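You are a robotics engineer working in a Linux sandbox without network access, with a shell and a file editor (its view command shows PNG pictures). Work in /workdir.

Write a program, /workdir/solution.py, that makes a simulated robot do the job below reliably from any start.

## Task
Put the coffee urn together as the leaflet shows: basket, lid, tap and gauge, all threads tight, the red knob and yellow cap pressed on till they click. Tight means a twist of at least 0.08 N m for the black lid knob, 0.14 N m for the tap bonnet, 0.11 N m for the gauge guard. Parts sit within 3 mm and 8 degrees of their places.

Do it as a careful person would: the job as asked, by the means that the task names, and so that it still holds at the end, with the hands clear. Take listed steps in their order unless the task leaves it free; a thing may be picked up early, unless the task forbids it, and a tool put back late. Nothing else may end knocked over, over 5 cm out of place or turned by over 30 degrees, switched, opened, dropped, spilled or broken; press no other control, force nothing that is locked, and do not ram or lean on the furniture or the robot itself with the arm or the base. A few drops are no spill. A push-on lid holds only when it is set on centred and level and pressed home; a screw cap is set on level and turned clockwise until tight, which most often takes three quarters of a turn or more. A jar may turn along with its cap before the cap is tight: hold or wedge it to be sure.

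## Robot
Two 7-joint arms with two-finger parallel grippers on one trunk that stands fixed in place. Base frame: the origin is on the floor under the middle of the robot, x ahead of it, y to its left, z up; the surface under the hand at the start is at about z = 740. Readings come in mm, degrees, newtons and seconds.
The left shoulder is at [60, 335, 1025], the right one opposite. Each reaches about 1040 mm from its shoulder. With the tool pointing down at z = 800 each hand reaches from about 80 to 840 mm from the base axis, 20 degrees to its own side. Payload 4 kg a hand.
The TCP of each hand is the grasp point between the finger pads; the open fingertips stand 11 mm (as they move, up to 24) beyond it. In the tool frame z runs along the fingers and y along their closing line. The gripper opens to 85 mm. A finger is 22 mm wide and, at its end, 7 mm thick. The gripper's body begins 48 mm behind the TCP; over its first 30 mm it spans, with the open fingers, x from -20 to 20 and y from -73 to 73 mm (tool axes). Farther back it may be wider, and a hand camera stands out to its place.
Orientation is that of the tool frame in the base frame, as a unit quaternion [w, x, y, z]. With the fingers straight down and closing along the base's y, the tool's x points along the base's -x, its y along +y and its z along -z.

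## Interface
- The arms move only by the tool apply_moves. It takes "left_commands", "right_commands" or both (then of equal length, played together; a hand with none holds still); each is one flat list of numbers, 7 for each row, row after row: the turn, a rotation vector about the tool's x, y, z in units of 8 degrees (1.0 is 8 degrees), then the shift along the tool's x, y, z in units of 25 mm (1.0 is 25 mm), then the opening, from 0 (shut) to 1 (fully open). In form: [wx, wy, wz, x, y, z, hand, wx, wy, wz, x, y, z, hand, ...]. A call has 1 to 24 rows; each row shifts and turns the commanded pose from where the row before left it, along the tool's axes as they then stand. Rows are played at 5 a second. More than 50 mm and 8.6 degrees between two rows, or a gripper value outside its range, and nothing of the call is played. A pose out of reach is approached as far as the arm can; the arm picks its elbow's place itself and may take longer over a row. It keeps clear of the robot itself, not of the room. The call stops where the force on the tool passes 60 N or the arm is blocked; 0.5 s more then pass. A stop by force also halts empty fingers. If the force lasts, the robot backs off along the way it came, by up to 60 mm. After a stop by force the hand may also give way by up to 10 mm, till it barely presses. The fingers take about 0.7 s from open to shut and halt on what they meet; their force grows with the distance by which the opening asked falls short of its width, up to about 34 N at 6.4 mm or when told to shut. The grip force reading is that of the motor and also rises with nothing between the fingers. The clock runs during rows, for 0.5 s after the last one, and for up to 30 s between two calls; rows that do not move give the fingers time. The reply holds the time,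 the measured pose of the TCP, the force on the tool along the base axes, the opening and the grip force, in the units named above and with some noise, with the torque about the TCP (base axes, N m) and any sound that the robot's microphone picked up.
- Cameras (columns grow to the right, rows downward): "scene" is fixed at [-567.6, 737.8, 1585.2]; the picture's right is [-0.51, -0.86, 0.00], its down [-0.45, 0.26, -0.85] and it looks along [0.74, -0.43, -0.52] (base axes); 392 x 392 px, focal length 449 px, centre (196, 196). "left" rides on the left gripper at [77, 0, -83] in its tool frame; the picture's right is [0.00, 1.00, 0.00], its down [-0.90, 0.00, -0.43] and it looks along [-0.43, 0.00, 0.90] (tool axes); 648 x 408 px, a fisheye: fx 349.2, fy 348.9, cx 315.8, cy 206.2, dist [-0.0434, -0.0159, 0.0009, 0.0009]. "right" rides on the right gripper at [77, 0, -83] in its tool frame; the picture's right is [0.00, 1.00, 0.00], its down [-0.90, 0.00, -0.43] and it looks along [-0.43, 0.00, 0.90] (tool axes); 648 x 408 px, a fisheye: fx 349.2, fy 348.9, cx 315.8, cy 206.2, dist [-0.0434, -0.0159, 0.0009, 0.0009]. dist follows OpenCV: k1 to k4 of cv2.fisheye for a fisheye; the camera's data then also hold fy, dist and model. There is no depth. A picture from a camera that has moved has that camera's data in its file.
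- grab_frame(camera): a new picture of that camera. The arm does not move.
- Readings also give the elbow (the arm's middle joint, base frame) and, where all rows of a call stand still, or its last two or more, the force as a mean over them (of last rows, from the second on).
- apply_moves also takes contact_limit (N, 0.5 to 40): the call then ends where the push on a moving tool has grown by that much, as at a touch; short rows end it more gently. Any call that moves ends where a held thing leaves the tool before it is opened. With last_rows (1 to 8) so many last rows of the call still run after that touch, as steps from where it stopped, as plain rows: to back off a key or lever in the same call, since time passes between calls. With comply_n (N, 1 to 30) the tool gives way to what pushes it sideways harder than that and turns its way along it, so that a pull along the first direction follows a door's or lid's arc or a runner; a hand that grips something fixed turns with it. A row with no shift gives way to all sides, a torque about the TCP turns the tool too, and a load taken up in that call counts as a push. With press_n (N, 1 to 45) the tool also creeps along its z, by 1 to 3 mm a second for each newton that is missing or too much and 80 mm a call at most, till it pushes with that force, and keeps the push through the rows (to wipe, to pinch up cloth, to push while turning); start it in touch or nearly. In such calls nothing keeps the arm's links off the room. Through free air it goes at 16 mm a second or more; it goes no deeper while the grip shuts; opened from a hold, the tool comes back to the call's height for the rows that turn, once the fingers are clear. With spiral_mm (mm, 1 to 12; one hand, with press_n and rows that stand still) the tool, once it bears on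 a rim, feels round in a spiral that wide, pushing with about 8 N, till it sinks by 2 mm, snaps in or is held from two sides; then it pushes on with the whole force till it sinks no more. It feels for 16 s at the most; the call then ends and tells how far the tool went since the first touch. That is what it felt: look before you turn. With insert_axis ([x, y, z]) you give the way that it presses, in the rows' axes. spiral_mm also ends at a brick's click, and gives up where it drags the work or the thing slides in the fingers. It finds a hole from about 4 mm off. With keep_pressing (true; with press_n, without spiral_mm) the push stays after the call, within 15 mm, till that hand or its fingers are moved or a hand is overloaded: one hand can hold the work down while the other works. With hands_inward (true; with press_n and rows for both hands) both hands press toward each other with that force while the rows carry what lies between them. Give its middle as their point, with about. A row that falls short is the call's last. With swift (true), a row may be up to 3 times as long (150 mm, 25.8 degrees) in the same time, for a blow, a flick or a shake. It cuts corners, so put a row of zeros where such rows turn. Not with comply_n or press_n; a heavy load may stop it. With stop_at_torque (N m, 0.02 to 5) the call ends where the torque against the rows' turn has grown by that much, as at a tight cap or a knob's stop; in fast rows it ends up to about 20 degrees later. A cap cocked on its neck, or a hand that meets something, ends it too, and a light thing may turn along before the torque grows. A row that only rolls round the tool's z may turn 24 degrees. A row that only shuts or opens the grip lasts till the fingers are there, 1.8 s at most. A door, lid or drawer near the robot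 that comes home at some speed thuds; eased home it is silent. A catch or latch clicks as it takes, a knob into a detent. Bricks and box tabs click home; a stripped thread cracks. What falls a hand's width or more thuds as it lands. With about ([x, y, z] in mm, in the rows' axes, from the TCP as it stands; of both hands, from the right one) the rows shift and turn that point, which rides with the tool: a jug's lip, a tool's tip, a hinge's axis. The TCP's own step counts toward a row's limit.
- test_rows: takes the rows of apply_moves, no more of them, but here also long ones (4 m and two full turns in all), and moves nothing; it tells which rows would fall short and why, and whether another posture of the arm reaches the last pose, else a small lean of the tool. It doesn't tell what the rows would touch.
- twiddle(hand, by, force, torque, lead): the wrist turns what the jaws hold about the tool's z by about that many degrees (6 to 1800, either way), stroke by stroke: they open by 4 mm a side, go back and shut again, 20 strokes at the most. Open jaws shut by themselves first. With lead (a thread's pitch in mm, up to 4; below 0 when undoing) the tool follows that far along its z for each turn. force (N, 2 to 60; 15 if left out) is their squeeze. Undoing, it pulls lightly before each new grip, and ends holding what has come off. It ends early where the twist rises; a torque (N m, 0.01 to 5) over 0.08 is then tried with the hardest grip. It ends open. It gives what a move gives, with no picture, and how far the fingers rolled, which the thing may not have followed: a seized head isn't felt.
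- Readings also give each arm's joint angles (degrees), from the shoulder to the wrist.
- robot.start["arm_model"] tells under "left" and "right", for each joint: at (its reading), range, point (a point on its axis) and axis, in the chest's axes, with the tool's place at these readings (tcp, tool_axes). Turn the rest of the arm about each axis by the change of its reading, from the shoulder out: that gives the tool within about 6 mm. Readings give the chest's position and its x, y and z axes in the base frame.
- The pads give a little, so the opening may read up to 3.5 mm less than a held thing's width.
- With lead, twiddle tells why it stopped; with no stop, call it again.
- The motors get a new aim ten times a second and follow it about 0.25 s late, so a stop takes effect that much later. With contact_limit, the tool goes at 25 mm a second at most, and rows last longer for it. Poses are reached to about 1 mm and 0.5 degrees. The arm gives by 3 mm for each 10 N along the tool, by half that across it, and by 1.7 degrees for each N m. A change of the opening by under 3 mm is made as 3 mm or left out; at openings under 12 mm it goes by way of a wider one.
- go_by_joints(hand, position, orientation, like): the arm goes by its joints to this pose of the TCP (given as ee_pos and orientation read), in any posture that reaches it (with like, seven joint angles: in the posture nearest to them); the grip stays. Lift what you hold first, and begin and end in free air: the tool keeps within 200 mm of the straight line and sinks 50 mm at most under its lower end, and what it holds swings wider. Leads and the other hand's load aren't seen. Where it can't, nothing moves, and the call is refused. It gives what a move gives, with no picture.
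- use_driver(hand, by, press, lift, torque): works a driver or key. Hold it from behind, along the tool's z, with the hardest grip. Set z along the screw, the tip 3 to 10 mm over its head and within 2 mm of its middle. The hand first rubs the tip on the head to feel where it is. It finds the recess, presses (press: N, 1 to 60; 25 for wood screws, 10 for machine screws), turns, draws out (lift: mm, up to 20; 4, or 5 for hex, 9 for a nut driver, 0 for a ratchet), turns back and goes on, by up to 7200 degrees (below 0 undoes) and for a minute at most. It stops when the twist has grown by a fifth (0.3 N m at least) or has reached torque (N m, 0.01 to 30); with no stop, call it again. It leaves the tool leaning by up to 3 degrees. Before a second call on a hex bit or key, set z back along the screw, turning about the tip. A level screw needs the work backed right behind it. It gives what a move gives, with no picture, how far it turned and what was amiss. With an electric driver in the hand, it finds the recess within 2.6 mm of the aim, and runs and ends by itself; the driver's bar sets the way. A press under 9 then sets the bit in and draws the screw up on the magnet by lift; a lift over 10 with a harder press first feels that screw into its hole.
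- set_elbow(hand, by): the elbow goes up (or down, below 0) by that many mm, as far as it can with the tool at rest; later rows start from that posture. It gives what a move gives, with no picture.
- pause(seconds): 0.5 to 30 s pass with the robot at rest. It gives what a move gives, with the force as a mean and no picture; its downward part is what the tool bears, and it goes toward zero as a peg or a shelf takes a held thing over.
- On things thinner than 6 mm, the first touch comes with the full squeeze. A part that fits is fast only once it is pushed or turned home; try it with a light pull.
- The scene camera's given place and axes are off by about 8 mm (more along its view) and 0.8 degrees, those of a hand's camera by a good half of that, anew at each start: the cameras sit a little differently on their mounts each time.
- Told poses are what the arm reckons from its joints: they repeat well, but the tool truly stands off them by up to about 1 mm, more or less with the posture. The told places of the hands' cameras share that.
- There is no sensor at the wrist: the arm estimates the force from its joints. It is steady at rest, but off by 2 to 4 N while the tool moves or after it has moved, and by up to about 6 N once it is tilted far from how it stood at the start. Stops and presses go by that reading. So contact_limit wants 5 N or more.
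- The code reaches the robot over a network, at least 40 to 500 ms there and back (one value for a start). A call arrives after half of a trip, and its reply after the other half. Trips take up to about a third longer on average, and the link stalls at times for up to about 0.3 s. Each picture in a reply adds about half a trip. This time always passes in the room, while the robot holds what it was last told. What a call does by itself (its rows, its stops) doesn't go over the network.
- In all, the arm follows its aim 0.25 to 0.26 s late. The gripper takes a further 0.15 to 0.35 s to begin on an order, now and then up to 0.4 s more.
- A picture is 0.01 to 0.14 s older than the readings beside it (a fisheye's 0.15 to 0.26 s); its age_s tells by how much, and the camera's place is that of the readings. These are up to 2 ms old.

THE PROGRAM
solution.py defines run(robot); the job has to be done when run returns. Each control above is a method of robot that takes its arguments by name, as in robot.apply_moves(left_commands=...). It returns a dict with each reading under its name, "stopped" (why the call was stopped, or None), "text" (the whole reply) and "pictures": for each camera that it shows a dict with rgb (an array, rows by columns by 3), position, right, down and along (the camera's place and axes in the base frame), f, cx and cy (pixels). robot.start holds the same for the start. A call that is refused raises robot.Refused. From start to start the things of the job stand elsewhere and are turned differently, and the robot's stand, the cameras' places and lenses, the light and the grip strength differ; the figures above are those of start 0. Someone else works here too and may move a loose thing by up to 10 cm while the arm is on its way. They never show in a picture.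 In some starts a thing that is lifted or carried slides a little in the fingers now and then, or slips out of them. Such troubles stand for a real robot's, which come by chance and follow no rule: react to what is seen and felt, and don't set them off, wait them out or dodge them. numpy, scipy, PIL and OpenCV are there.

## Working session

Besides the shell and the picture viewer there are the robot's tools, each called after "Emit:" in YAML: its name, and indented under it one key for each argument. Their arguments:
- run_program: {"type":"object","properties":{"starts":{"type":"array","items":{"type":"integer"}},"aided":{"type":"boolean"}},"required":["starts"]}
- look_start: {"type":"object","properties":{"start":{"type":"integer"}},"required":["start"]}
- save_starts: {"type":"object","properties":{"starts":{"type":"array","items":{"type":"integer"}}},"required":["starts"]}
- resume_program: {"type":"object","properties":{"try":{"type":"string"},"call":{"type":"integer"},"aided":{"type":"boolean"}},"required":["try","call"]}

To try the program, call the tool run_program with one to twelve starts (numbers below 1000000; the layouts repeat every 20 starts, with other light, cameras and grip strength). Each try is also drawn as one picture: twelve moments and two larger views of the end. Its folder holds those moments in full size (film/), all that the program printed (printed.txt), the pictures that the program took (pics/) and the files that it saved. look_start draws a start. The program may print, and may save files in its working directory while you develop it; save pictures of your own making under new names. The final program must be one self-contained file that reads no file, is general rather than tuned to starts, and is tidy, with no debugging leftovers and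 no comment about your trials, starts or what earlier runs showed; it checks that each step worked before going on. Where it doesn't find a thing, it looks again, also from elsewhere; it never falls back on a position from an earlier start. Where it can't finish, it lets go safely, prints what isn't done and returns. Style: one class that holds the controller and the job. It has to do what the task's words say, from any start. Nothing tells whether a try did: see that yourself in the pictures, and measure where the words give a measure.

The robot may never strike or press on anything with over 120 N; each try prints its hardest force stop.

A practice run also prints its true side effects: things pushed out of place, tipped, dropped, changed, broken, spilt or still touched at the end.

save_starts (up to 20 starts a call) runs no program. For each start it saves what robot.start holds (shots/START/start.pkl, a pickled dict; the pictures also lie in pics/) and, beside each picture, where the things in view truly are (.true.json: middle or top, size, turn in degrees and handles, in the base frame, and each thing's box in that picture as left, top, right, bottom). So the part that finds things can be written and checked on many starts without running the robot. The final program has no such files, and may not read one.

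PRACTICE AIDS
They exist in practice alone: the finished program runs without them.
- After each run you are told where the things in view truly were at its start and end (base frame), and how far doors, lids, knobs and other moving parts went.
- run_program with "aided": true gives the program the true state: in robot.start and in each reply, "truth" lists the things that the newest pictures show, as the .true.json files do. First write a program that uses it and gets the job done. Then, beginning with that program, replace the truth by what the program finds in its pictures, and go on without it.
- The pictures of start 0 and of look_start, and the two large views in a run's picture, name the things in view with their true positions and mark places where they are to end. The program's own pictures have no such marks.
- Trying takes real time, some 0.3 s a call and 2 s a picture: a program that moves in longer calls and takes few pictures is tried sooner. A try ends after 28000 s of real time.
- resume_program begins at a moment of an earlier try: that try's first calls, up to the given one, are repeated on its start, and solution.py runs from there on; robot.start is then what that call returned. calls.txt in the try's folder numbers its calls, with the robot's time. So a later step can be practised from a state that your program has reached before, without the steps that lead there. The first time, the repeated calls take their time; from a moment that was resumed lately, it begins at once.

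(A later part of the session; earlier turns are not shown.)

```bash
cd /workdir; cat src/p3_arm.py src/p4_find.py
```

```text
class UrnAssembly:
    """The controller and the job."""

    def __init__(self, robot):
        self.robot = robot
        self.state = dict(robot.start)
        self.opening = {hand: FULL_OPENING for hand in HANDS}
        self.mount = {hand: np.zeros(6) for hand in HANDS}
        self.aim = {hand: (self.place(hand), self.axes(hand)) for hand in HANDS}
        self.held = {hand: None for hand in HANDS}
        self.loose = {}
        self.guesses = {}
        self.maybe_toppled = set(OFTEN_LYING)
        self.fitted = []
        self.left_there = []
        self.screwed = 0.0
        self.sites = {}
        self.sites_in_doubt = False
        self.tap_side = 0.0
        self.sounds = ""
        self.misses = []
        self.spots_used = []
        self.origin = None

    # ---------------------------------------------------------------- arms

    def call(self, control, **arguments):
        reply = getattr(self.robot, control)(**arguments)
        self.state.update(reply)
        if reply.get("heard"):
            self.sounds += str(reply["heard"])
        return reply

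    def place(self, hand):
        return np.array(self.state[hand + "_ee_pos"], float)

    def axes(self, hand):
        w, x, y, z = self.state[hand + "_orientation"]
        return Rotation.from_quat([x, y, z, w]).as_matrix()

    def force(self, hand):
        return np.array(self.state[hand + "_force"], float)

    def width(self, hand):
        return float(self.state[hand + "_gripper_width"])

    @staticmethod
    def posture(hand, place, axes):
        """The arm at a pose with its elbow up: the shoulder-to-wrist span, the tool's skew from the arm's plane,
        the last two joints' angles and the elbow. Only a tool in that plane can bend on through the straight."""
        reach = place - WRIST * axes[:, 2] - SHOULDER[hand]
        span = np.linalg.norm(reach)
        along, d = reach / span, min(span, UPPER_ARM + FOREARM - 1)
        a = (d * d + UPPER_ARM ** 2 - FOREARM ** 2) / (2 * d)
        elbow = a * along + np.sqrt(max(UPPER_ARM ** 2 - a * a, 0.0)) * unit(UP - along[2] * along)
        forearm = unit(reach - elbow) @ axes
        skew, bend, roll = wrap(bearing(axes[:, 1]) + 90 - bearing(reach)), np.arccos(forearm[2]), bearing(forearm)
        if abs(skew) < 35:
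            bend, roll = np.copysign(bend, forearm[0]), skew
        return SimpleNamespace(span=span, skew=skew, bend=np.degrees(bend), roll=-SIDE[hand] * roll,
                               elbow=SHOULDER[hand] + elbow)

    def under_shelf(self, place, axes):
        """How far the wrist may still go up or ahead before it nears the shelf over the table."""
        wrist = place - WRIST * axes[:, 2]
        return np.inf if self.origin is None else self.origin[0] + SHELF_EDGE + SHELF_HEIGHT - 80 - wrist[0] - wrist[2]

    def wall(self, hand):
        """How far to a hand's side the wall stands."""
        return WALLS[hand] + SIDE[hand] * self.origin[1]

    def ease(self, hand, place, axes):
        """How far a pose is from the arm's limits; below zero it is not to be asked for."""
        arm, lean = self.posture(hand, place, axes), np.linalg.norm(swing(-UP, axes[:, 2]))
        wrist = max(min(2 * (arm.bend - 15), 125 - abs(arm.roll), 3 * (50 - lean)), 45 - 2.5 * abs(arm.skew))
        return min(726 - arm.span, arm.span - 275, 2 * (106 - abs(arm.bend)), wrist, 10 + self.under_shelf(place, axes))

    def raise_elbow(self, hand):
        """Brings the elbow back up if it has swung aside, where it could meet the room."""
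        if self.posture(hand, self.place(hand), self.axes(hand)).elbow[2] - self.state[hand + "_elbow"][2] > 30:
            self.call("set_elbow", hand=hand, by=400)

    def line(self, hand, start, goal, step, turn=8.0):
        """Poses on the straight way to a goal, rolling round the side that the wrist allows."""
        ends = []
        for _, axes in (start, goal):
            lean = swing(-UP, axes[:, 2])
            ends.append((lean, bearing(turned(-lean) @ axes[:, 0])))
        (lean0, heading0), (lean1, heading1) = ends
        roll = wrap(heading1 - heading0)
        if abs(roll) > 20:
            now = self.posture(hand, *start).roll
            if np.linalg.norm(start[0] - self.place(hand)) < 2 or abs(now) > 150:
                now += 360 * round((self.state[hand + "_joint angles"][6] - now) / 360)
            allowed = -SIDE[hand] * (self.posture(hand, *goal).roll - now)
            roll += 360 * round((allowed - roll) / 360)
        count = int(np.ceil(max(np.linalg.norm(goal[0] - start[0]) / step,
                                (abs(roll) + np.linalg.norm(lean1 - lean0)) / turn, 1)))
        return [(start[0] + t * (goal[0] - start[0]),
                 turned(lean0 + t * (lean1 - lean0)) @ facing(heading0 + t * roll))
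                for t in np.arange(1, count + 1) / count]

    def follow(self, paths, wait=0, **options):
        """Plays lists of poses, one for each hand named; returns why it stopped, or None."""
        rows = {}
        for hand, poses in paths.items():
            place, axes = self.aim[hand]
            self.aim[hand] = poses[-1]
            rows[hand] = []
            for p, r in list(poses) + [poses[-1]] * wait:
                rows[hand].append(np.round([*rotvec_of(axes.T @ r) / 8, *(axes.T @ (p - place)) / 25,
                                            self.opening[hand] / FULL_OPENING], 7))
                place, axes = p, r
        for first in range(0, len(rows[hand]), 24):
            commands = {h + "_commands": np.ravel(r[first:first + 24]).tolist() for h, r in rows.items()}
            if self.call("apply_moves", **commands, **options)["stopped"]:
                for hand in paths:
                    self.anchor(hand)
                return self.state["stopped"]
        return None

    def anchor(self, hand):
        """Takes the measured pose for the commanded one."""
        self.aim[hand] = self.place(hand), self.axes(hand)

    def move(self, hand, place=None, axes=None, opening=None, step=35.0, wait=0, **options):
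        start = self.aim[hand]
        if opening is not None:
            self.opening[hand] = float(np.clip(opening, 0, FULL_OPENING))
        goal = start[0] if place is None else place, start[1] if axes is None else axes
        return self.follow({hand: self.line(hand, start, goal, step)}, wait, **options)

    def set_jaws(self, hand, opening):
        """Opens or shuts the fingers and waits till they are at rest."""
        self.move(hand, opening=opening, wait=1)
        for _ in range(6):
            before = self.width(hand)
            if not self.move(hand) and abs(self.width(hand) - before) < 0.9:
                break

    def holds(self, hand):
        return self.width(hand) > 2.5 and self.state[hand + "_finger_force"] > 1.5

    def home(self, hand):
        """Takes an arm, by its joints, to an elbow-up posture over its own side of the table."""
        place, axes = vec(420, 290 * SIDE[hand], 1110), facing(-120 * SIDE[hand])
        x, y, z, w = Rotation.from_matrix(axes).as_quat()
        self.call("go_by_joints", hand=hand, position=place.tolist(), orientation=[w, x, y, z],
                  like=[5, 8, 0, 88, 0, 84, 112])
        self.anchor(hand)

    # ---------------------------------------------------------------- ways through the room

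    def standing(self):
        """The urn's fixtures and the parts on them, with their feet."""
        steps = self.fitted + [step for step in self.left_there if not self.held[step.hand]]
        return [*self.sites.items(), *((step.part, at_height(self.sites[step.site], step.seat)) for step in steps)]

    def posts(self, but=None):
        """What is known to stand on the table, as upright cylinders: rows of x, y, top and radius."""
        things = [(part, *pose) for part, pose in self.loose.items() if part is not but]
        things += [(shape, foot, UP) for shape, foot in self.standing()]
        rows = [(0.0, 0.0, 0.0, 0.0)] if self.origin is None else list(BIN + [*self.origin, 0, 0])
        if self.sites:
            rows += [(*(self.sites[URN] + 95 * toward(self.tap_side + turn))[:2], 935.0, 22.0) for turn in (-90, 90)]
        for part, foot, axis in things:
            for middle, radius in part.slices(foot, axis):
                rows.append((*middle[:2], middle[2] + radius * np.hypot(*axis[:2]), radius))
        return np.array(rows)

    def place_urn(self, urn, tap_side):
        self.tap_side = wrap(tap_side)
        self.sites = {fixture: fixture_foot(fixture, urn, tap_side) for fixture in SITES}

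    @staticmethod
    def bulk(opening, grip=None):
        """A hand and what it holds as balls in the tool's axes: rows of x, y, z and radius."""
        tip, gap = fingertip(opening), opening / 2
        half = [(6, gap + 3, tip - 5, 5), (-6, gap + 3, tip - 5, 5), (0, gap + 6, tip - 22, 11),
                (0, gap + 16, tip - 46, 16), (0, 50, -62, 19), (0, 22, -72, 26), (77, 10, -94, 25)]
        balls = half + [(x, -y, z, r) for x, y, z, r in half]
        balls += [(40, 0, -108, 26), (0, 0, -110, 42), (0, 0, -160, 45), (0, 0, -220, 55), (0, 0, -300, 85)]
        if grip:
            across = frame_about(grip.axis, vec(0, 1, 0))
            for middle, radius in grip.part.slices(grip.foot, grip.axis):
                balls += [(*p, 3) for p in middle + radius * circle(int(radius / 4) + 3) @ across.T]
        return np.array(balls, float)

    @staticmethod
    def clearance(balls, posts, poses):
        points = np.concatenate([place + balls[:, :3] @ axes.T for place, axes in poses])
        aside = np.linalg.norm(points[:, None, :2] - posts[:, :2], axis=2) - posts[:, 3]
        above = points[:, 2:] - posts[:, 2]
        gaps = np.where((aside > 0) & (above > 0), np.hypot(aside, above), np.maximum(aside, above))
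        return float((gaps.min(1) - np.tile(balls[:, 3], len(poses))).min())

    def room(self, hand, balls, posts, poses):
        """The least gap between a hand and the things or the wall."""
        outmost = max((SIDE[hand] * (place[1] + balls[:, :3] @ axes[1]) + balls[:, 3]).max() for place, axes in poses)
        return min(self.clearance(balls, posts, poses), self.wall(hand) - 10 - outmost)

    def within_reach(self, hand, place, axes):
        """The place, drawn inward on its level as far as the shelf and the arm's length ask."""
        place = place + vec(min(self.under_shelf(place, axes), 0.0), 0, 0)
        wrist = place - WRIST * axes[:, 2] - SHOULDER[hand]
        room = np.sqrt(max(REACH ** 2 - wrist[2] ** 2, 0.0))
        return place - max(np.hypot(*wrist[:2]) - room, 0.0) * unit(at_height(wrist, 0))

    def ascent(self, hand, place, axes, height):
        """The poses by which the tool rises from a pose to a height: straight up, then inward if need be."""
        wrist = place - WRIST * axes[:, 2] - SHOULDER[hand]
        headroom = np.sqrt(max(REACH ** 2 - wrist[0] ** 2 - wrist[1] ** 2, 0.0)) - wrist[2]
        top = at_height(place, max(height, place[2]))
        over = place + UP * np.clip(min(headroom, self.under_shelf(place, axes)), 0, top[2] - place[2])
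        return [(place, axes), (over, axes), (self.within_reach(hand, top, axes), axes)]

    def travel(self, hand, place, axes, opening=None):
        """Goes up, across and down to a pose, and comes to rest there."""
        self.raise_elbow(hand)
        start = self.aim[hand]
        if opening is not None:
            self.opening[hand] = opening
        balls, posts = self.bulk(max(self.opening[hand], self.width(hand)), self.held[hand]), self.posts()
        drop = max((balls[:, 3] - balls[:, :3] @ r[2]).max() for r in (start[1], axes))
        close = apart(start[0], place) < 130 and np.trace(start[1].T @ axes) > 2.9
        ways = []
        for lift in range(0, 200, 15):
            height = lift + (max(start[0][2], place[2]) if close else CRUISE + drop)
            rise, fall = self.ascent(hand, *start, height), self.ascent(hand, place, axes, height)[::-1]
            corners = rise[1:] + fall[:2]
            room = min(self.clearance(balls, posts, [a, *self.line(hand, a, b, 12.0)]) for a, b in zip(corners, corners[1:]))
            ways.append((room - lift / 50, rise, fall))
            if room > 22:
                break
        _, rise, fall = max(ways, key=lambda way: way[0])
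        across = self.line(hand, rise[-1], fall[0], 35.0)
        up, down = ([pose for a, b in zip(leg, leg[1:]) if np.linalg.norm(a[0] - b[0]) > 0.01
                     for pose in self.line(hand, a, b, 25.0)] for leg in (rise, fall))
        stop = self.follow({hand: up + across + down}, wait=1)
        if stop:
            raise Setback(f"the {hand} arm was stopped on its way ({stop})")
        if np.linalg.norm(self.place(hand) - place) > 1.3:
            self.anchor(hand)
            self.move(hand, place, axes, wait=1)

    def park(self, hand):
        self.travel(hand, vec(400, 400 * SIDE[hand], 1080), facing(0))

    # ---------------------------------------------------------------- looking

    def look(self, hand):
        picture = self.call("grab_frame", camera=hand)["pictures"][hand]
        return view_of(picture, self.place(hand), self.width(hand), self.mount[hand])

    def look_from(self, hand, eye, axes, opening=None):
        place = self.within_reach(hand, eye - axes @ CAMERA_PLACE, axes)
        self.travel(hand, place, axes, opening)
        return self.look(hand)

    def look_down_on(self, hand, point, height, aside=0.0):
        """A picture taken from above a point, or from so far to a side from which nothing hides it."""
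        ahead = self.azimuth(hand, point)
        pitch = np.interp(apart(point, SHOULDER[hand]), (300, 450, 750), (0, -12, -30))
        axes, balls, posts = facing(ahead, pitch), self.bulk(FULL_OPENING), self.posts()
        screens = posts[(np.linalg.norm(posts[:, :2] - point[:2], axis=1) > posts[:, 3] + 5)]
        eye = at_height(point + (25 + pitch) * height / 150 * toward(ahead), TRAY + height)
        eye[1] -= SIDE[hand] * max(SIDE[hand] * eye[1] + 130 - self.wall(hand), 0)
        options = []
        for lift in range(0, 200, 20):
            for turn in (-90, 90, -135, 135):
                offset = aside * toward(ahead + SIDE[hand] * turn) + lift * UP
                place = self.within_reach(hand, eye + offset - axes @ CAMERA_PLACE, axes)
                if self.room(hand, balls, posts, [(place, axes)]) > 15:
                    ray = np.linspace(point, place + axes @ CAMERA_PLACE, 30)
                    room = self.clearance(np.zeros((1, 4)), screens, [(p, axes) for p in ray[2:]])
                    options.append((max(20 - room, 0) + lift / 5 + abs(turn) / 20, place))
        if not options:
            raise Setback("there is no room for a look")
        self.travel(hand, min(options, key=lambda option: option[0])[1], axes)
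        return self.look(hand)

    def overview(self, hand, shift=0.0):
        """Pictures that together show a hand's side of the table."""
        stations = [(490, 220, 0), (560, 220, -15), (620, 220, -30), (620, 430, -30), (560, 430, -15), (490, 430, 0)]
        return [self.look_from(hand, vec(x + shift, SIDE[hand] * (y - shift), 1105), facing(0, pitch), FULL_OPENING)
                for x, y, pitch in stations]

    @staticmethod
    def azimuth(hand, place):
        return bearing(place - SHOULDER[hand])

    def calibrate(self, hand):
        """Finds how a camera truly sits on its hand, from pictures of a flat part; the right hand's part also
        tells where the furniture stands."""
        mark = PARTS[hand][0]
        for shift in (0, 40, -30):
            found = [entry for view in self.overview(hand, shift)
                     for entry in search([view], mark, near(vec(540, 330 * SIDE[hand], TRAY), 330), False, 2)]
            foot = at_height(max(found, key=lambda entry: entry[0])[1], TRAY)
            if hand == "right":
                self.origin = foot[:2]
            ahead = self.azimuth(hand, foot)
            views = []
            for aside, z, turn in [(0, 955, -80), (0, 955, 0), (0, 955, 80), (0, 1070, 80), (0, 1070, 0),
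                                   (0, 1070, -80), (-110, 995, 0), (60, 995, 0)]:
                axes = facing(ahead + turn)
                place = at_height(foot + aside * SIDE[hand] * toward(ahead + 90), z)
                views.append(self.look_from(hand, place + axes @ CAMERA_PLACE, axes))
            mount, misfit = mount_from(views, mark, foot)
            if misfit < 0.4:
                self.mount[hand] = mount
                return
        raise Unfinished(f"the {hand} camera could not be set up on the {mark.name}")

    # ---------------------------------------------------------------- finding the loose parts

    def ground(self, hand, part):
        """Tells which places a part may be at: on the hand's side of the table, and not where another thing is."""
        plan = np.zeros((1800, 1000), np.uint8)
        (x, y), wall = self.origin.astype(int), int(self.wall(hand))
        low, high = (-150, wall - 30) if hand == "left" else (30 - wall, 150)
        plan[900 + low:900 + high, x + int(TABLE_EDGE):x + 260] = 1
        plan[900 + y + int(LEAFLET_CORNER[1]):, x + int(LEAFLET_CORNER[0]):] = 0
        for x, y, top, radius in self.posts(but=part):
            if top < 925:
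                cv2.circle(plan, (int(x), int(900 + y)), int(radius + 3), 0, -1)
        return lambda places: at_pixels(plan, places[..., :2] + [0, 900]) > 0

    def survey(self, hand, shift=0.0):
        """Notes where a hand's parts seem to be, with further guesses for each."""
        views = self.overview(hand, shift)
        parts = [part for part in PARTS[hand] if all(step.part is not part for step in self.fitted)]
        for part in parts:
            self.loose.pop(part, None)
        for view in views:
            for shape, foot in self.standing():
                hide(view, shape, foot, UP)
        for part in parts:
            found = search(views, part, self.ground(hand, part), part in self.maybe_toppled, 4)
            self.guesses[part] = [pose for _, *pose in found[:4]]
            print('   survey', part.name, [round(f[0], 2) for f in found[:4]])  # DEV
            if found and found[0][0] > FAINT:
                score, *pose = found[0]
                self.loose[part] = pose
                for view in views if score > CLEAR else []:
                    hide(view, part, *pose)

    def find(self, hand, part):
        """Looks at a loose part from two places close above it; returns a view and the part's foot and axis."""
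        height = max(255, part.height + 150)
        for shift, least in ((0, CLEAR), (40, CLEAR), (-30, (CLEAR + FAINT) / 2), (None, FAINT)):
            guesses = self.guesses[part]
            for _ in range(6):
                if not guesses:
                    break
                middle = middle_of(part, *guesses.pop(0))
                views = [self.look_down_on(hand, middle, height, aside) for aside in (100, 0)]
                ground, around = self.ground(hand, part), near(middle, 140)
                found = search(views[1:], part, lambda places: ground(places) & around(places), part in self.maybe_toppled, 5)
                found = [confirm(views, part, *pose) for score, *pose in found[:3] if score > FAINT / 2]
                found = [(score - 0.06 * len(self.misses_at(pose[0])) - apart(middle_of(part, *pose), middle) / 2000, pose)
                         for score, *pose in found]
                score, pose = max(found, key=lambda entry: entry[0], default=(0, None))
                print('   confirm', [round(f[0], 2) for f in found])  # DEV
                if score > FAINT / 2 and apart(middle_of(part, *pose), middle) > 40:
                    guesses.insert(0 if score > FAINT else len(guesses), pose)
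                elif score > least:
                    self.loose[part], self.guesses[part] = pose, [pose]
                    return views[1], *pose
            if shift is not None:
                self.maybe_toppled.add(part)
                self.survey(hand, shift)
        raise Unfinished(f"the {part.name} is not to be found")

    def misses_at(self, foot):
        """The headings with which the present part was tried for in vain at a place."""
        return [heading for place, heading in self.misses if apart(place, foot) < 10]

    # ---------------------------------------------------------------- finding the urn

    def find_urn(self, hand):
        """Finds the urn's axis by its top, then its tap by a look at both sides between the handles."""
        top = LID if any(step.part is LID for step in self.fitted) else RIM
        guess = self.sites.get(URN, vec(600, 20, TABLE))
        for shift in (0, 0, 30, -30, 50, -50):
            view = self.look_from(hand, at_height(guess, 1250) + vec(-40, shift, 0), facing(0, -25), FULL_OPENING)
            score, urn = locate(view, top, at_height(guess, SEATS[top]), 220)
            print('   rim', urn, score)  # DEV
            if score < FAINT:
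                guess = vec(600 + shift, 20, TABLE)
                continue
            centred, guess = apart(urn, guess) < 45, urn
            if not centred:
                continue
            across = self.tap_side + wrap(handle_side(view, urn) + 90 - self.tap_side, 180)
            self.place_urn(urn, across)
            sides = []
            for side in (across, across + 180):
                view = self.look_down_on(hand, urn + (145 + shift / 3) * toward(side - 22), 385)
                sides.append(fixtures_in(view, urn, side))
                if sides[-1][0] > CLEAR:
                    break
            score, side = max(sides)
            print('   sides', across, sides)  # DEV
            if score > CLEAR or score > max(FAINT / 2, 2 * min(sides)[0]):
                self.place_urn(urn, side)
                return
        raise Unfinished("the urn is not to be found")
```

```bash
cd /workdir; sed -n 1,300p src/p5_job.py
```

```text
    # ---------------------------------------------------------------- setting up the urn

    def set_up_urn(self):
        """Turns and draws the urn to where both arms can work on it."""
        for _ in range(6):
            self.find_urn("right")
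            goal = vec(WORK_DISTANCE, np.clip(self.sites[URN][1], -60, 110), TABLE)
            turn = wrap(WORK_SIDE - self.tap_side)
            if abs(turn) < 10 and apart(goal, self.sites[URN]) < 15:
                return
            try:
                self.shift_urn(goal, turn / np.ceil(abs(turn) / 92 + 1e-6))
            except Setback:
                self.leave_rim()
        raise Unfinished("the urn could not be brought within reach")

    def shift_urn(self, goal, turn):
        """Lifts the urn a little by its rim, with both hands, and sets it down at the goal, turned."""
        def pose(hand, share, z):
            side = 90 + (share - 0.5) * turn
            axes = facing(side - 90, pitch)
            pinch = at_height(urn + share * (goal - urn) + 74 * SIDE[hand] * toward(side), z)
            return pinch - 13 * axes[:, 2], axes

        def both(stations, **options):
            stop = self.follow({hand: [pose(hand, *station) for station in stations] for hand in HANDS}, **options)
            if stop:
                raise Setback(stop)

        urn = self.sites[URN]
        for pitch in range(0, -40, -5):
            if min(self.ease(hand, *pose(hand, share, 985)) for hand in HANDS for share in (0, 1)) > 8:
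                break
        for hand in ("right", "left"):
            place, axes = pose(hand, 0, 985)
            self.travel(hand, self.within_reach(hand, place + vec(0, 40 * SIDE[hand], 0), axes), axes, 28.0)
        both([(0, 985)], wait=2)
        both([(0, z) for z in (975, 965, 955, 945)], wait=1, contact_limit=12)
        for hand in HANDS:
            self.opening[hand] = 0.0
        both([(0, 945)], wait=4)
        if not all(1 < self.width(hand) < 8 for hand in HANDS):
            raise Setback("the rim is not between the fingers")
        both([(0, z) for z in (949, 953, 957, 961)], wait=1)
        both([(share, 961) for share in np.linspace(0, 1, 23)[1:]], wait=2)
        both([(1, z) for z in (957, 953, 950, 947, 945)], wait=2)
        self.place_urn(goal, self.tap_side + turn)
        self.leave_rim()

    def leave_rim(self):
        paths = {}
        for hand in HANDS:
            self.opening[hand] = 28.0
            place, axes = self.aim[hand]
            paths[hand] = [(place, axes)] * 4 + [(place + vec(0, y * SIDE[hand], z), axes)
                                                 for y, z in ((0, 20), (0, 42), (40, 45))]
        self.follow(paths)
        self.park("left")

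    # ---------------------------------------------------------------- taking a part

    def discomfort(self, hand, balls, posts, poses):
        """Zero for poses well within the arm's range and clear of things; above 30 they are ruled out."""
        ease, room = min(self.ease(hand, *pose) for pose in poses), self.room(hand, balls, posts, poses)
        return max(30 - ease, 0) * (0.4 if ease > 0 else 3) + max(20 - room, 0) * (1 if room > 0 else 2)

    def gripping(self, step):
        """The hand's bulk from before it shuts on a part till after."""
        return np.vstack([self.bulk(step.width + 16), self.bulk(step.width)])

    def grip_pose(self, step, foot, axis, heading, pitch):
        """The tool's pose for gripping a part with that heading and pitch."""
        part, axes, tip = step.part, facing(heading, pitch), fingertip(step.width)
        sine, cosine = abs(np.sin(np.radians(pitch))), np.cos(np.radians(pitch))
        if abs(axis[2]) > 0.9:
            low, tips = min(foot[2], foot[2] + axis[2] * part.height), step.tips if axis[2] > 0 else 0
            tips = max(tips, 2 + 11 * sine, part.height - 25 if axis[2] < 0 else 0)
            return at_height(foot, low + tips + 4 * cosine) + (4 - tip) * axes[:, 2], axes
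        lowest = middle_of(part, foot, axis)[2] - part.lying()[1] + 1.5 + 11 * sine
        if pitch != TIPPING:
            share = (0.7, 0.5, 0.85)[len(self.misses_at(foot)) % 3] if part.height > TALL else 0.5
            pinch = foot + axis * part.height * share
            return pinch + (min((pinch[2] - lowest) / cosine, 12) - tip) * axes[:, 2], axes
        pinch = foot + axis * (max(0.68 * part.height, min(14, part.height - 1)) - 11 * cosine)
        return at_height(pinch, max(lowest, pinch[2] - 4)) - tip * axes[:, 2], axes

    def best_grip(self, step, view, foot, axis, pitch, headings):
        """The least awkward of some grips, as (discomfort, heading)."""
        hand, opening = step.hand, step.width + 16
        balls, posts = self.gripping(step), self.posts(but=step.part)
        pads = np.array([(x, side * (step.width / 2 + y), fingertip(opening))
                         for x in (-9, 0, 9) for y in (6, 11, 16) for side in (-1, 1)])
        grips = []
        for heading in headings:
            place, axes = self.grip_pose(step, foot, axis, heading, pitch)
            cost = self.discomfort(hand, balls, posts, [(place, axes), (place + 45 * UP, axes)])
            cost += abs(wrap(heading)) / 30 + 15 * sum(abs(wrap(heading - bad, 180)) < 35 for bad in self.misses_at(foot))
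            if (place + pads @ axes.T)[:, 2].min() < TRAY + 15:
                cost += 25 * roughness(view, place + pads @ axes.T).mean()
            grips.append((cost, heading))
        return min(grips)

    def take(self, step):
        """Gets a part into the hand, upright and held as its step needs it. One that lies, or that can only be
        reached aslant, is first stood up within easy reach."""
        hand, part = step.hand, step.part
        for _ in range(6):
            view, foot, axis = self.find(hand, part)
            if axis[2] > 0.9:
                ways = [(foot, axis, pitch, ALL_ROUND) for pitch in (step.pitch, -15, -30, -45)]
            elif axis[2] < -0.9:
                ways = [(foot, axis, pitch, self.azimuth(hand, foot) + ALL_ROUND) for pitch in (TIPPING, 0, -25)]
            else:
                ends = [(foot, axis)] + [(foot + axis * part.height, -axis)] * part.reversible
                ways = [(*end, TIPPING, [bearing(-end[1])]) for end in ends]
                if part.height > TALL:
                    ways += [(*end, pitch, [bearing(end[1])]) for pitch in (LEANING, LEANING - 10) for end in ends]
                ways += [(*end, pitch, [bearing(-end[1]) + turn]) for pitch in (0, -20, 20) for turn in (0, 180) for end in ends]
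            grips = [(*self.best_grip(step, view, *way), *way[:3]) for way in ways]
            print('   grips', [round(g[0]) for g in grips])  # DEV
            _, heading, foot, axis, pitch = min(grips, key=lambda grip: max(grip[0], 30))
            try:
                self.grasp(step, foot, axis, heading, pitch)
            except Setback:
                self.misses.append((foot, heading))
                raise
            self.misses.clear()
            if axis[2] > 0.9 and pitch == step.pitch:
                return
            upright = self.upright_pitch(hand)
            if TIPPING < upright < 50:
                self.set_down(step, upright)
            elif part.height > TALL and -80 < upright < 0:
                self.set_down(step, upright, pitch)
            else:
                self.set_down(step, pitch + 90 * (pitch == TIPPING))
        raise Setback(f"the {part.name} could not be set upright")

    def upright_pitch(self, hand):
        """The tool's pitch at which the held part is upright."""
        x, _, z = self.held[hand].axis
        return float(np.degrees(np.arctan2(-x, -z)))

    def grasp(self, step, foot, axis, heading, pitch):
        hand, part = step.hand, step.part
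        place, axes = self.grip_pose(step, foot, axis, heading, pitch)
        self.travel(hand, self.ascent(hand, place, axes, place[2] + 45)[1][0], axes, step.width + 16)
        view = self.look(hand)
        seen = refine([view], part, foot, axis, freedom_of(axis), (4.0, 2.0, 0.7))
        score, standing = agreement(view, part, *seen, cue=cue_for(axis))[0], abs(axis[2]) > 0.9
        print('   hover', part.name, seen[0], score, seen[0] - foot, heading, pitch)  # DEV
        if score < (0.15 if standing else 0.1) or apart(seen[0], foot) > (6 if axis[2] > 0.9 else 9):
            raise Setback(f"the {part.name} is no longer where it was seen")
        if standing or score > CLEAR:
            foot, axis = seen
        self.maybe_toppled.add(part)
        place, axes = self.grip_pose(step, foot, axis, heading, pitch)
        self.move(hand, at_height(place, self.aim[hand][0][2] - 10), axes)
        self.move(hand, place, axes, step=6, wait=1, contact_limit=9)
        st(self, hand, '   down %s' % (self.place(hand) - place))  # DEV
        if self.place(hand)[2] > place[2] + 3:
            raise Setback(f"something is in the fingers' way at the {part.name}")
        place, axes = self.place(hand), self.axes(hand)
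        self.set_jaws(hand, step.width - step.squeeze)
        width = self.width(hand)
        least, most = (step.width - 5.5, step.width + 2.5) if axis[2] > 0.9 else (2.5, 2 * part.radius + 2.5)
        st(self, hand, '   shut')  # DEV
        if not (self.holds(hand) and least < width < most):
            raise Setback(f"the {part.name} is not between the fingers")
        offset = (foot - place) @ axes
        self.held[hand] = SimpleNamespace(part=part, foot=offset * [1, 0, 1], axis=unit(axis @ axes * [1, 0, 1]),
                                          width=width)
        self.loose.pop(part, None)
        self.move(hand, self.ascent(hand, *self.aim[hand], place[2] + 24)[1][0], step=8)
        st(self, hand, '   lifted')  # DEV
        if self.state["stopped"] or not self.holds(hand):
            raise Setback(f"the {part.name} did not come up")

    def next_grip_cost(self, step, foot, axis, posts):
        """How awkward it will be to go on with a part that is put down in a pose."""
        ahead, balls = self.azimuth(step.hand, foot), self.gripping(step)
        if axis[2] > 0.9:
            ways = [(0, ahead, step.pitch)]
        elif axis[2] < -0.9:
            ways = [(0, ahead, TIPPING)]
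        else:
            ways = [(0, bearing(-axis), TIPPING), (0, bearing(axis), TIPPING)][:1 + step.part.reversible]
            ways += [(40, bearing(-axis), 0), (0 if step.part.height > TALL else 60, bearing(axis), LEANING)]
        return min(extra + self.discomfort(step.hand, balls, posts, [self.grip_pose(step, foot, axis, *way)])
                   for extra, *way in ways)

    def spots(self, step, view, pitch):
        """The ways of putting the held part down on bare floor with the tool at a pitch."""
        hand, part, grip = step.hand, step.part, self.held[step.hand]
        balls, posts = self.bulk(step.width + 16, grip), self.posts()
        cuts = part.slices(np.zeros(3), UP)
        ways = []
        for x in range(440, 820, 20):
            for y in np.arange(self.wall(hand) - 280, 60, -25):
                spot = vec(x, SIDE[hand] * y, TRAY)
                if all(spot[:2] > self.origin + LEAFLET_CORNER - 80) or roughness(view, spot + 12 * circle(8)).mean() > 0.1:
                    continue
                for heading in self.azimuth(hand, spot) + ALL_ROUND[::2]:
                    axes = facing(heading, pitch)
                    axis = axes @ grip.axis
                    low = min(axis[2] * middle[2] - radius * np.hypot(*axis[:2]) for middle, radius in cuts)
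                    foot = at_height(spot - axis * part.height / 2, TRAY - low)
                    place = foot - axes @ grip.foot
                    cost = self.discomfort(hand, balls, posts, [(place, axes), (place + 60 * UP, axes)])
                    if cost > 40:
                        continue
                    footprint = np.concatenate([circle(14) * (radius + margin) + at_height(foot + axis * middle[2], TRAY)
                                                for middle, radius in cuts for margin in (-radius / 2, 4, 12, 20)])
                    cost += 400 * roughness(view, footprint).mean() + self.next_grip_cost(step, foot, axis, posts)
                    cost += 4 * (1 - sample(colour_map(view, "green"), project(view, footprint)).mean())
                    cost += 20 * sum(apart(foot, used) < 30 for used in self.spots_used)
                    ways.append(SimpleNamespace(cost=cost, foot=foot, axis=axis, place=place, axes=axes))
        return ways

    def set_down(self, step, *pitches):
        """Puts the held part on a bare spot within easy reach, with the tool at the first pitch that suits."""
        hand, part = step.hand, step.part
        ways = []
        for x, inward in ((640, 360), (700, 500), (560, 430)):
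            view = self.look_from(hand, vec(x, SIDE[hand] * (self.wall(hand) - inward), 1150), facing(0, -22))
            self.check_grip(step, view)
            ways += [(way.cost + 25 * rank, way) for rank, pitch in enumerate(pitches) for way in self.spots(step, view, pitch)]
            if any(cost < 22 for cost, _ in ways):
                break
        if not ways:
            raise Unfinished(f"there is no room to put the {part.name} down")
        cost, way = min(ways, key=lambda entry: entry[0])
        print('   set down', cost, way.foot, way.axis, bearing(way.axes[:, 0]), swing(-UP, way.axes[:, 2]))  # DEV
        self.travel(hand, self.ascent(hand, way.place, way.axes, way.place[2] + 20 + part.height / 8)[1][0], way.axes)
        self.move(hand, way.place - 12 * UP, way.axes, step=2.5, contact_limit=6)
        self.let_go(step, 45)
        self.loose[part], self.guesses[part] = (way.foot, way.axis), [(way.foot, way.axis)]
        self.spots_used.append(way.foot)

    def let_go(self, step, back):
        """Opens the fingers and draws them back along their length."""
        hand = step.hand
        place, axes = self.aim[hand]
        self.held[hand] = None
        self.set_jaws(hand, max(self.width(hand), step.width) + 14)
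        self.move(hand, self.within_reach(hand, place - back * axes[:, 2], axes), step=15, wait=1)

    # ---------------------------------------------------------------- fitting a part

    def heading_at(self, step):
        if step.site is URN:
            return self.azimuth(step.hand, self.sites[URN])
        return self.tap_side + SITES[step.site][1]

    def entry_height(self, step):
        """The top of all that stands where a part is to go."""
        shapes = [step.site, *(other.part for other in self.fitted if other.site is step.site)]
        return max(SEATS[shape] + shape.height for shape in shapes)

    def sight_guide(self, step, view):
        """Where a view shows that which a part goes into or over, or None if it is not near its known place.
        What shows of the rim beside the held lid can only confirm that place."""
        site, guide = self.sites[step.site], step.guide
        score, foot = locate(view, guide, at_height(site, SEATS[guide]), 9)
        print('   aim', step.part.name, guide.name, round(score, 2), foot, foot - site)  # DEV
        if step.part is LID and self.held[step.hand] and apart(foot, site) < 7:
            foot = site
        return at_height(foot, site[2]) if score > (FAINT if apart(foot, site) < 3 else CLEAR) else None

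    def measure_rim(self, step):
        """Measures the urn's rim before the lid is fetched, which will hide most of it."""
        self.travel(step.hand, at_height(self.sites[URN], 1030), facing(self.heading_at(step)), FULL_OPENING)
        foot = self.sight_guide(step, self.look(step.hand))
        if foot is None:
            self.sites_in_doubt = True
            raise Setback("the urn is not where it was")
        self.sites[URN] = foot

    def take_aim(self, step):
        """Holds the part over its place and measures that; returns where its foot is to be let go."""
        hand, part, grip = step.hand, step.part, self.held[step.hand]
        for gap in (55, 80):
            site, axes = self.sites[step.site], facing(self.heading_at(step), self.upright_pitch(hand))
            depth = grip.foot[2] - CAMERA_PLACE[2]
            back = max(CAMERA_PLACE[0] + 12 - (CAMERA_PLACE[0] - part.radius) * (depth + gap) / depth, 0)
            place = at_height(site - back * axes[:, 0], self.entry_height(step) + gap) - axes @ grip.foot
            self.travel(hand, self.within_reach(hand, place, axes), axes)
            view = self.look(hand)
            self.check_grip(step, view)
            foot = self.sight_guide(step, view)
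            if foot is not None:
                if step.guide is step.site or apart(foot, site) > 3.5:
                    self.sites[step.site] = foot
                return at_height(foot, step.release)
        self.sites_in_doubt = True
        raise Setback(f"the {step.guide.name} is not where it was")

    def check_hold(self, step):
        if not self.holds(step.hand) or abs(self.width(step.hand) - self.held[step.hand].width) > 3:
```

```bash
cd /workdir; sed -n 300,612p src/p5_job.py
```

```text
        if not self.holds(step.hand) or abs(self.width(step.hand) - self.held[step.hand].width) > 3:
            raise Setback(f"the {step.part.name} has left its place in the fingers")

    def check_grip(self, step, view):
        """Notes how far the held part has slid or turned between the fingers, and leaves it out of the view."""
        def fit(slide, tilt):
            turn = turned([0, tilt, 0])
            foot, axis = pad + turn @ (grip.foot - pad - slide * grip.axis), turn @ grip.axis
            return agreement(view, part, view.place + view.axes @ foot, view.axes @ axis, 1.2)[0], foot, axis

        self.check_hold(step)
        part, grip = step.part, self.held[step.hand]
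        pad = UP * (fingertip(grip.width) - 5)
        tilts = range(-12, 13, 2) if part.height > 40 else [0]
        kept = max(fit(slide, 0)[0] for slide in (-1, 0, 1))
        score, foot, axis = max((fit(slide, tilt) for tilt in tilts for slide in np.arange(part.height - step.tips)),
                                key=lambda entry: entry[0])
        print('   grip', step.part.name, round(kept, 2), round(score, 2), foot - grip.foot, swing(grip.axis, axis)[1])  # DEV
        if score > max(1.8 * kept, 0.27):
            print('   ADOPTED')  # DEV
            grip.foot, grip.axis = foot, axis
        hide(view, part, view.place + view.axes @ grip.foot, view.axes @ grip.axis)

    def insert(self, step):
        """Lowers the held part into its place, feeling for the way where it meets a rim; returns that place."""
        hand, grip = step.hand, self.held[step.hand]
        for spread in (1.0, 2.0):
            end = self.take_aim(step)
            entry, axes = at_height(end, self.entry_height(step)), facing(self.heading_at(step), self.upright_pitch(hand))
            offset = axes @ grip.foot
            self.move(hand, entry + 25 * UP - offset, axes)
            self.move(hand, entry + 8 * UP - offset, step=9, wait=1)
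            offset = at_height(self.foot_held(hand) - self.aim[hand][0], offset[2])
            shifts = spread * (1 + step.part.radius / 100) * circle(int(2 + 2 * spread))
            for count, shift in enumerate([0 * UP, 0 * UP, *shifts]):
                if count:
                    self.move(hand, at_height(end + shift, self.foot_held(hand)[2] + 3) - offset, axes, wait=1)
                self.move(hand, end + shift - offset - (0 if step.part is WIDE_SPRING else 3) * UP, step=4,
                          contact_limit=9 if count else 6)
                st(self, hand, '   lower %s %s' % (step.part.name, self.foot_held(hand) - end))  # DEV
                self.check_hold(step)
                if self.foot_held(hand)[2] < end[2] + (step.slack if count else min(step.slack, 2.2)):
                    return end
            self.move(hand, entry + 20 * UP - offset, axes, step=10)
        self.set_down(step, self.upright_pitch(hand))
        raise Setback(f"the {step.part.name} does not go into its place")

    def foot_held(self, hand):
        return self.place(hand) + self.axes(hand) @ self.held[hand].foot

    def stay(self, hand, rows, **options):
        """Plays rows that stand still, for the presses that a call makes by itself."""
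        self.follow({hand: [self.aim[hand]] * rows}, **options)
        self.anchor(hand)

    def clicked(self):
        return "snap" in self.sounds or "click" in self.sounds

    def press(self, hand, forces):
        """Presses down harder and harder till there is a click."""
        for force in forces:
            if not self.clicked():
                self.stay(hand, 5, press_n=force)
                st(self, hand, '   press %d' % force)  # DEV

    def poise(self, hand, point, heading):
        """Brings the shut fingertips to just above a point."""
        self.travel(hand, point + (fingertip(0) + 25) * UP, facing(heading))
        self.set_jaws(hand, 0)
        self.move(hand, point + (fingertip(0) + 6) * UP, step=7, wait=1)

    def press_home(self, step, end):
        """Presses a part on: gently in the fingers, then from above while the left hand holds the urn down."""
        if self.held["right"]:
            self.press("right", (12, 19))
            self.let_go(step, 45)
        if self.clicked():
            return
        outward = self.heading_at(step)
        self.poise("right", end + step.part.height * UP, outward)
        self.poise("left", at_height(self.sites[URN] - 58 * toward(outward), SEATS[LID] + 16), outward + 90)
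        self.stay("left", 6, press_n=16, keep_pressing=True)
        st(self, 'left', '   steady')  # DEV
        self.press("right", (25, 31, 38, 45, 45))
        st(self, 'left', '   steady')  # DEV
        for hand in ("right", "left"):
            self.anchor(hand)
            self.move(hand, self.place(hand) + 35 * UP, step=12, wait=1)
        self.park("left")
        self.set_jaws("right", step.width + 14)
        if not self.clicked():
            raise Unfinished(f"the {step.part.name} does not click")

    def roll(self, hand, angle, rate):
        """Poses that roll the tool about its own axis; above zero that is clockwise, seen from above."""
        place, axes = self.aim[hand]
        return [(place, axes @ turned([0, 0, a])) for a in np.linspace(0, angle, int(abs(angle) / rate) + 2)[1:]]

    def regrip(self, step, place, heading, turn):
        """Opens the fingers, rolls back by about a turn to a heading, and shuts them again at a place."""
        hand = step.hand
        self.anchor(hand)
        self.opening[hand] = step.width + 11
        back = turn + wrap(heading - bearing(self.axes(hand)[:, 0]) - turn)
        self.follow({hand: [self.aim[hand]] * 2 + self.roll(hand, -back, 23)})
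        self.anchor(hand)
        self.move(hand, place, facing(heading), step=4)
        self.move(hand, opening=0, wait=1)
        if abs(self.width(hand) - step.width) > 3:
            self.set_jaws(hand, 0)
        if abs(self.width(hand) - step.width) > 3:
            raise Setback(f"the {step.part.name} is not on its thread")

    def tighten(self, step, end):
        """Screws a part down, stroke by stroke, till it resists three times running with a twist well above
        the one asked. The twist is read too roughly for one such stop to be trusted."""
        def grip_place():
            sunk = (step.release - step.seat) * min(self.screwed / THREAD_TURN, 1)
            return end + UP * (step.tips + fingertip(step.width) - sunk)

        hand, part = step.hand, step.part
        middle, sweep = (self.heading_at(step), 44) if step.site is TAP else (self.azimuth(hand, end), 110)
        if not self.held[hand]:
            self.travel(hand, grip_place() + 45 * UP, facing(self.heading_at(step)), step.width + 14)
            self.move(hand, grip_place(), step=6, wait=1, contact_limit=9)
        self.held[hand] = None
        stops, stroke = 0, sweep
        while stops < 3:
            if self.screwed > 2.2 * THREAD_TURN:
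                raise Unfinished(f"the {part.name} does not come tight")
            self.regrip(step, grip_place(), middle + sweep, stroke)
            left = THREAD_TURN - 40 - self.screwed
            if left > 15:
                stop = self.follow({hand: self.roll(hand, min(2 * sweep, left), 15)}, press_n=7, stop_at_torque=0.4)
            else:
                stop = self.follow({hand: self.roll(hand, 88, 4)}, press_n=11 if part is KNOB or left < -150 else 7,
                                   stop_at_torque=step.twist)
            stroke = (middle + sweep - bearing(self.axes(hand)[:, 0]) + 10) % 360 - 10
            self.screwed += stroke
            st(self, hand, '   turn %d' % self.screwed)  # DEV
            stops = stops + 1 if stop and stroke < 30 else 0
        self.anchor(hand)
        self.let_go(step, 60)
        if self.screwed < THREAD_TURN - 60:
            raise Unfinished(f"the {part.name} binds on its thread")

    def find_seated(self, step, expected):
        """Where a part stands in its place, as the point at which it is let go; None if it is not seen there.
        A part that is expected there needs to show less well."""
        hand, part, site = step.hand, step.part, self.sites[step.site]
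        for turn in (0, 20):
            if part in (CUP, SEAL):
                view = self.look_down_on(hand, at_height(site, step.seat), 280 + turn)
            else:
                if turn or not expected:
                    height = max(step.release + step.tips + 84, self.entry_height(step) + 50)
                    self.travel(hand, at_height(site, height), facing(self.heading_at(step) + turn), step.width + 14)
                view = self.look(hand)
            if part in TOP_COILS:
                _, foot = locate(view, step.guide, at_height(site, SEATS[step.guide]), 9)
                score = max(agreement(view, TOP_COILS[part], at_height(foot + vec(x, y, 0), step.seat), UP)[0]
                            for x in np.arange(-1.6, 1.7, 0.4) for y in np.arange(-1.6, 1.7, 0.4))
            else:
                heights = np.linspace(step.seat, step.release, 3) if step.twist or step.clicks else [step.seat]
                score, foot = max((locate(view, part, at_height(site, z), 9) for z in heights), key=lambda entry: entry[0])
            print('   seat', step.part.name, round(score, 2), step.shows, foot - site, expected)  # DEV
            if score > step.shows * (0.6 if expected else 1.0):
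                return at_height(foot, step.release)
        return None

    def check_sunk(self, step):
        """Takes a part up again that has stayed on the mouth of its socket instead of sinking in."""
        view = self.look(step.hand)
        _, socket = locate(view, step.site, self.sites[step.site], 9)
        score, foot = locate(view, step.part, at_height(socket, step.release + 1.5), 9)
        print('   sunk', round(score, 2), foot - socket)  # DEV
        if score > CLEAR and apart(foot, socket) < 3.5:
            self.grasp(step, foot, UP, self.heading_at(step), step.pitch)
            raise Setback(f"the {step.part.name} has not sunk in")

    def recover(self, step):
        """Sorts a hand out after a setback: it keeps a part that it holds well, and else ends empty and clear."""
        hand, grip = step.hand, self.held[step.hand]
        for each in HANDS:
            self.anchor(each)
        if grip:
            self.set_jaws(hand, self.opening[hand])
        if grip and self.holds(hand):
            shifted, grip.width = abs(self.width(hand) - grip.width) > 3, self.width(hand)
            if shifted:
                self.set_down(step, self.upright_pitch(hand))
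            return
        if grip:
            self.guesses[step.part].insert(0, (at_height(self.place(hand), TRAY), UP))
            if apart(self.place(hand), self.sites[step.site]) > 60:
                self.left_there = []
        self.let_go(step, 45)

    def find_urn_again(self, busy):
        """Looks for the urn with the other hand, which is empty."""
        self.travel(busy, *self.ascent(busy, *self.aim[busy], 1060)[-1])
        self.park(busy)
        self.find_urn(OTHER[busy])
        self.park(OTHER[busy])
        self.sites_in_doubt = False

    def try_to_fit(self, step, again):
        hand, part = step.hand, step.part
        if again:
            self.recover(step)
            self.park(OTHER[hand])
        if self.sites_in_doubt:
            self.find_urn_again(hand)
        end = self.find_seated(step, False) if self.left_there and not self.held[hand] else None
        if end is None:
            if not self.held[hand]:
                self.left_there = []
                if part is LID:
                    self.measure_rim(step)
                self.take(step)
            self.left_there, self.sounds, self.screwed = [step], "", 0.0
            end = self.insert(step)
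        if step.clicks:
            self.press_home(step, end)
        elif step.twist:
            self.tighten(step, end)
        elif self.held[hand]:
            self.let_go(step, max(60, self.entry_height(step) + 25 - step.release - step.tips))
        if part is SEAL:
            self.check_sunk(step)
        if self.find_seated(step, True) is None:
            self.sites_in_doubt = True
            raise Setback(f"the {part.name} is not seen in its place")

    def fit(self, step):
        self.misses, self.spots_used = [], []
        for attempt in range(8):
            try:
                self.try_to_fit(step, attempt > 0)
            except Setback as setback:
                print(f"{step.part.name}: {setback}; trying again")
            else:
                self.fitted, self.left_there = self.fitted + [step], []
                return
        raise Unfinished(f"the {step.part.name} could not be fitted")

    # ---------------------------------------------------------------- the job

    def persist(self, action, *arguments):
        """Carries out a move or a look with empty hands, backing off and starting over where it is stopped."""
        for _ in range(3):
            try:
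                return action(*arguments)
            except Setback as setback:
                print(f"{setback}; trying again")
                self.back_off()
        raise Unfinished("the arms have no room to move")

    def back_off(self):
        for hand in HANDS:
            self.anchor(hand)
            self.move(hand, *self.ascent(hand, *self.aim[hand], self.place(hand)[2] + 50)[-1], step=15, wait=1)

    def prepare(self):
        for hand in HANDS:
            self.home(hand)
        for hand in ("right", "left"):
            self.persist(self.calibrate, hand)
            self.persist(self.park, hand)
        self.persist(self.set_up_urn)
        self.persist(self.survey, "right")
        self.persist(self.park, "right")
        self.persist(self.survey, "left")

    def assemble(self):
        busy = STEPS[max(len(self.fitted) - 1, 0)].hand
        for step in STEPS[len(self.fitted):]:
            if step.hand != busy:
                self.persist(self.park, busy)
                busy = step.hand
            self.fit(step)
        self.persist(self.park, busy)

    def give_up(self, reason):
        """Puts down what is held, takes the hands away and tells what is left to do."""
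        left = STEPS[len(self.fitted):]
        print(f"Stopped: {reason}. Not fitted: {', '.join(step.part.name for step in left) or 'nothing'}.")
        for step in left[:1]:
            try:
                self.recover(step)
                if self.held[step.hand]:
                    self.set_down(step, self.upright_pitch(step.hand))
            except (Setback, Unfinished, self.robot.Refused) as trouble:
                print(f"The {step.part.name} could not be put down: {trouble}.")
        for hand in HANDS:
            try:
                self.anchor(hand)
                self.park(hand)
            except (Setback, self.robot.Refused) as trouble:
                print(f"The {hand} arm stays where it is: {trouble}.")

    def run(self):
        try:
            self.prepare()
            self.assemble()
        except (Unfinished, self.robot.Refused) as reason:
            self.give_up(reason)
        else:
            print("The urn is put together.")


def run(robot):
    UrnAssembly(robot).run()
```

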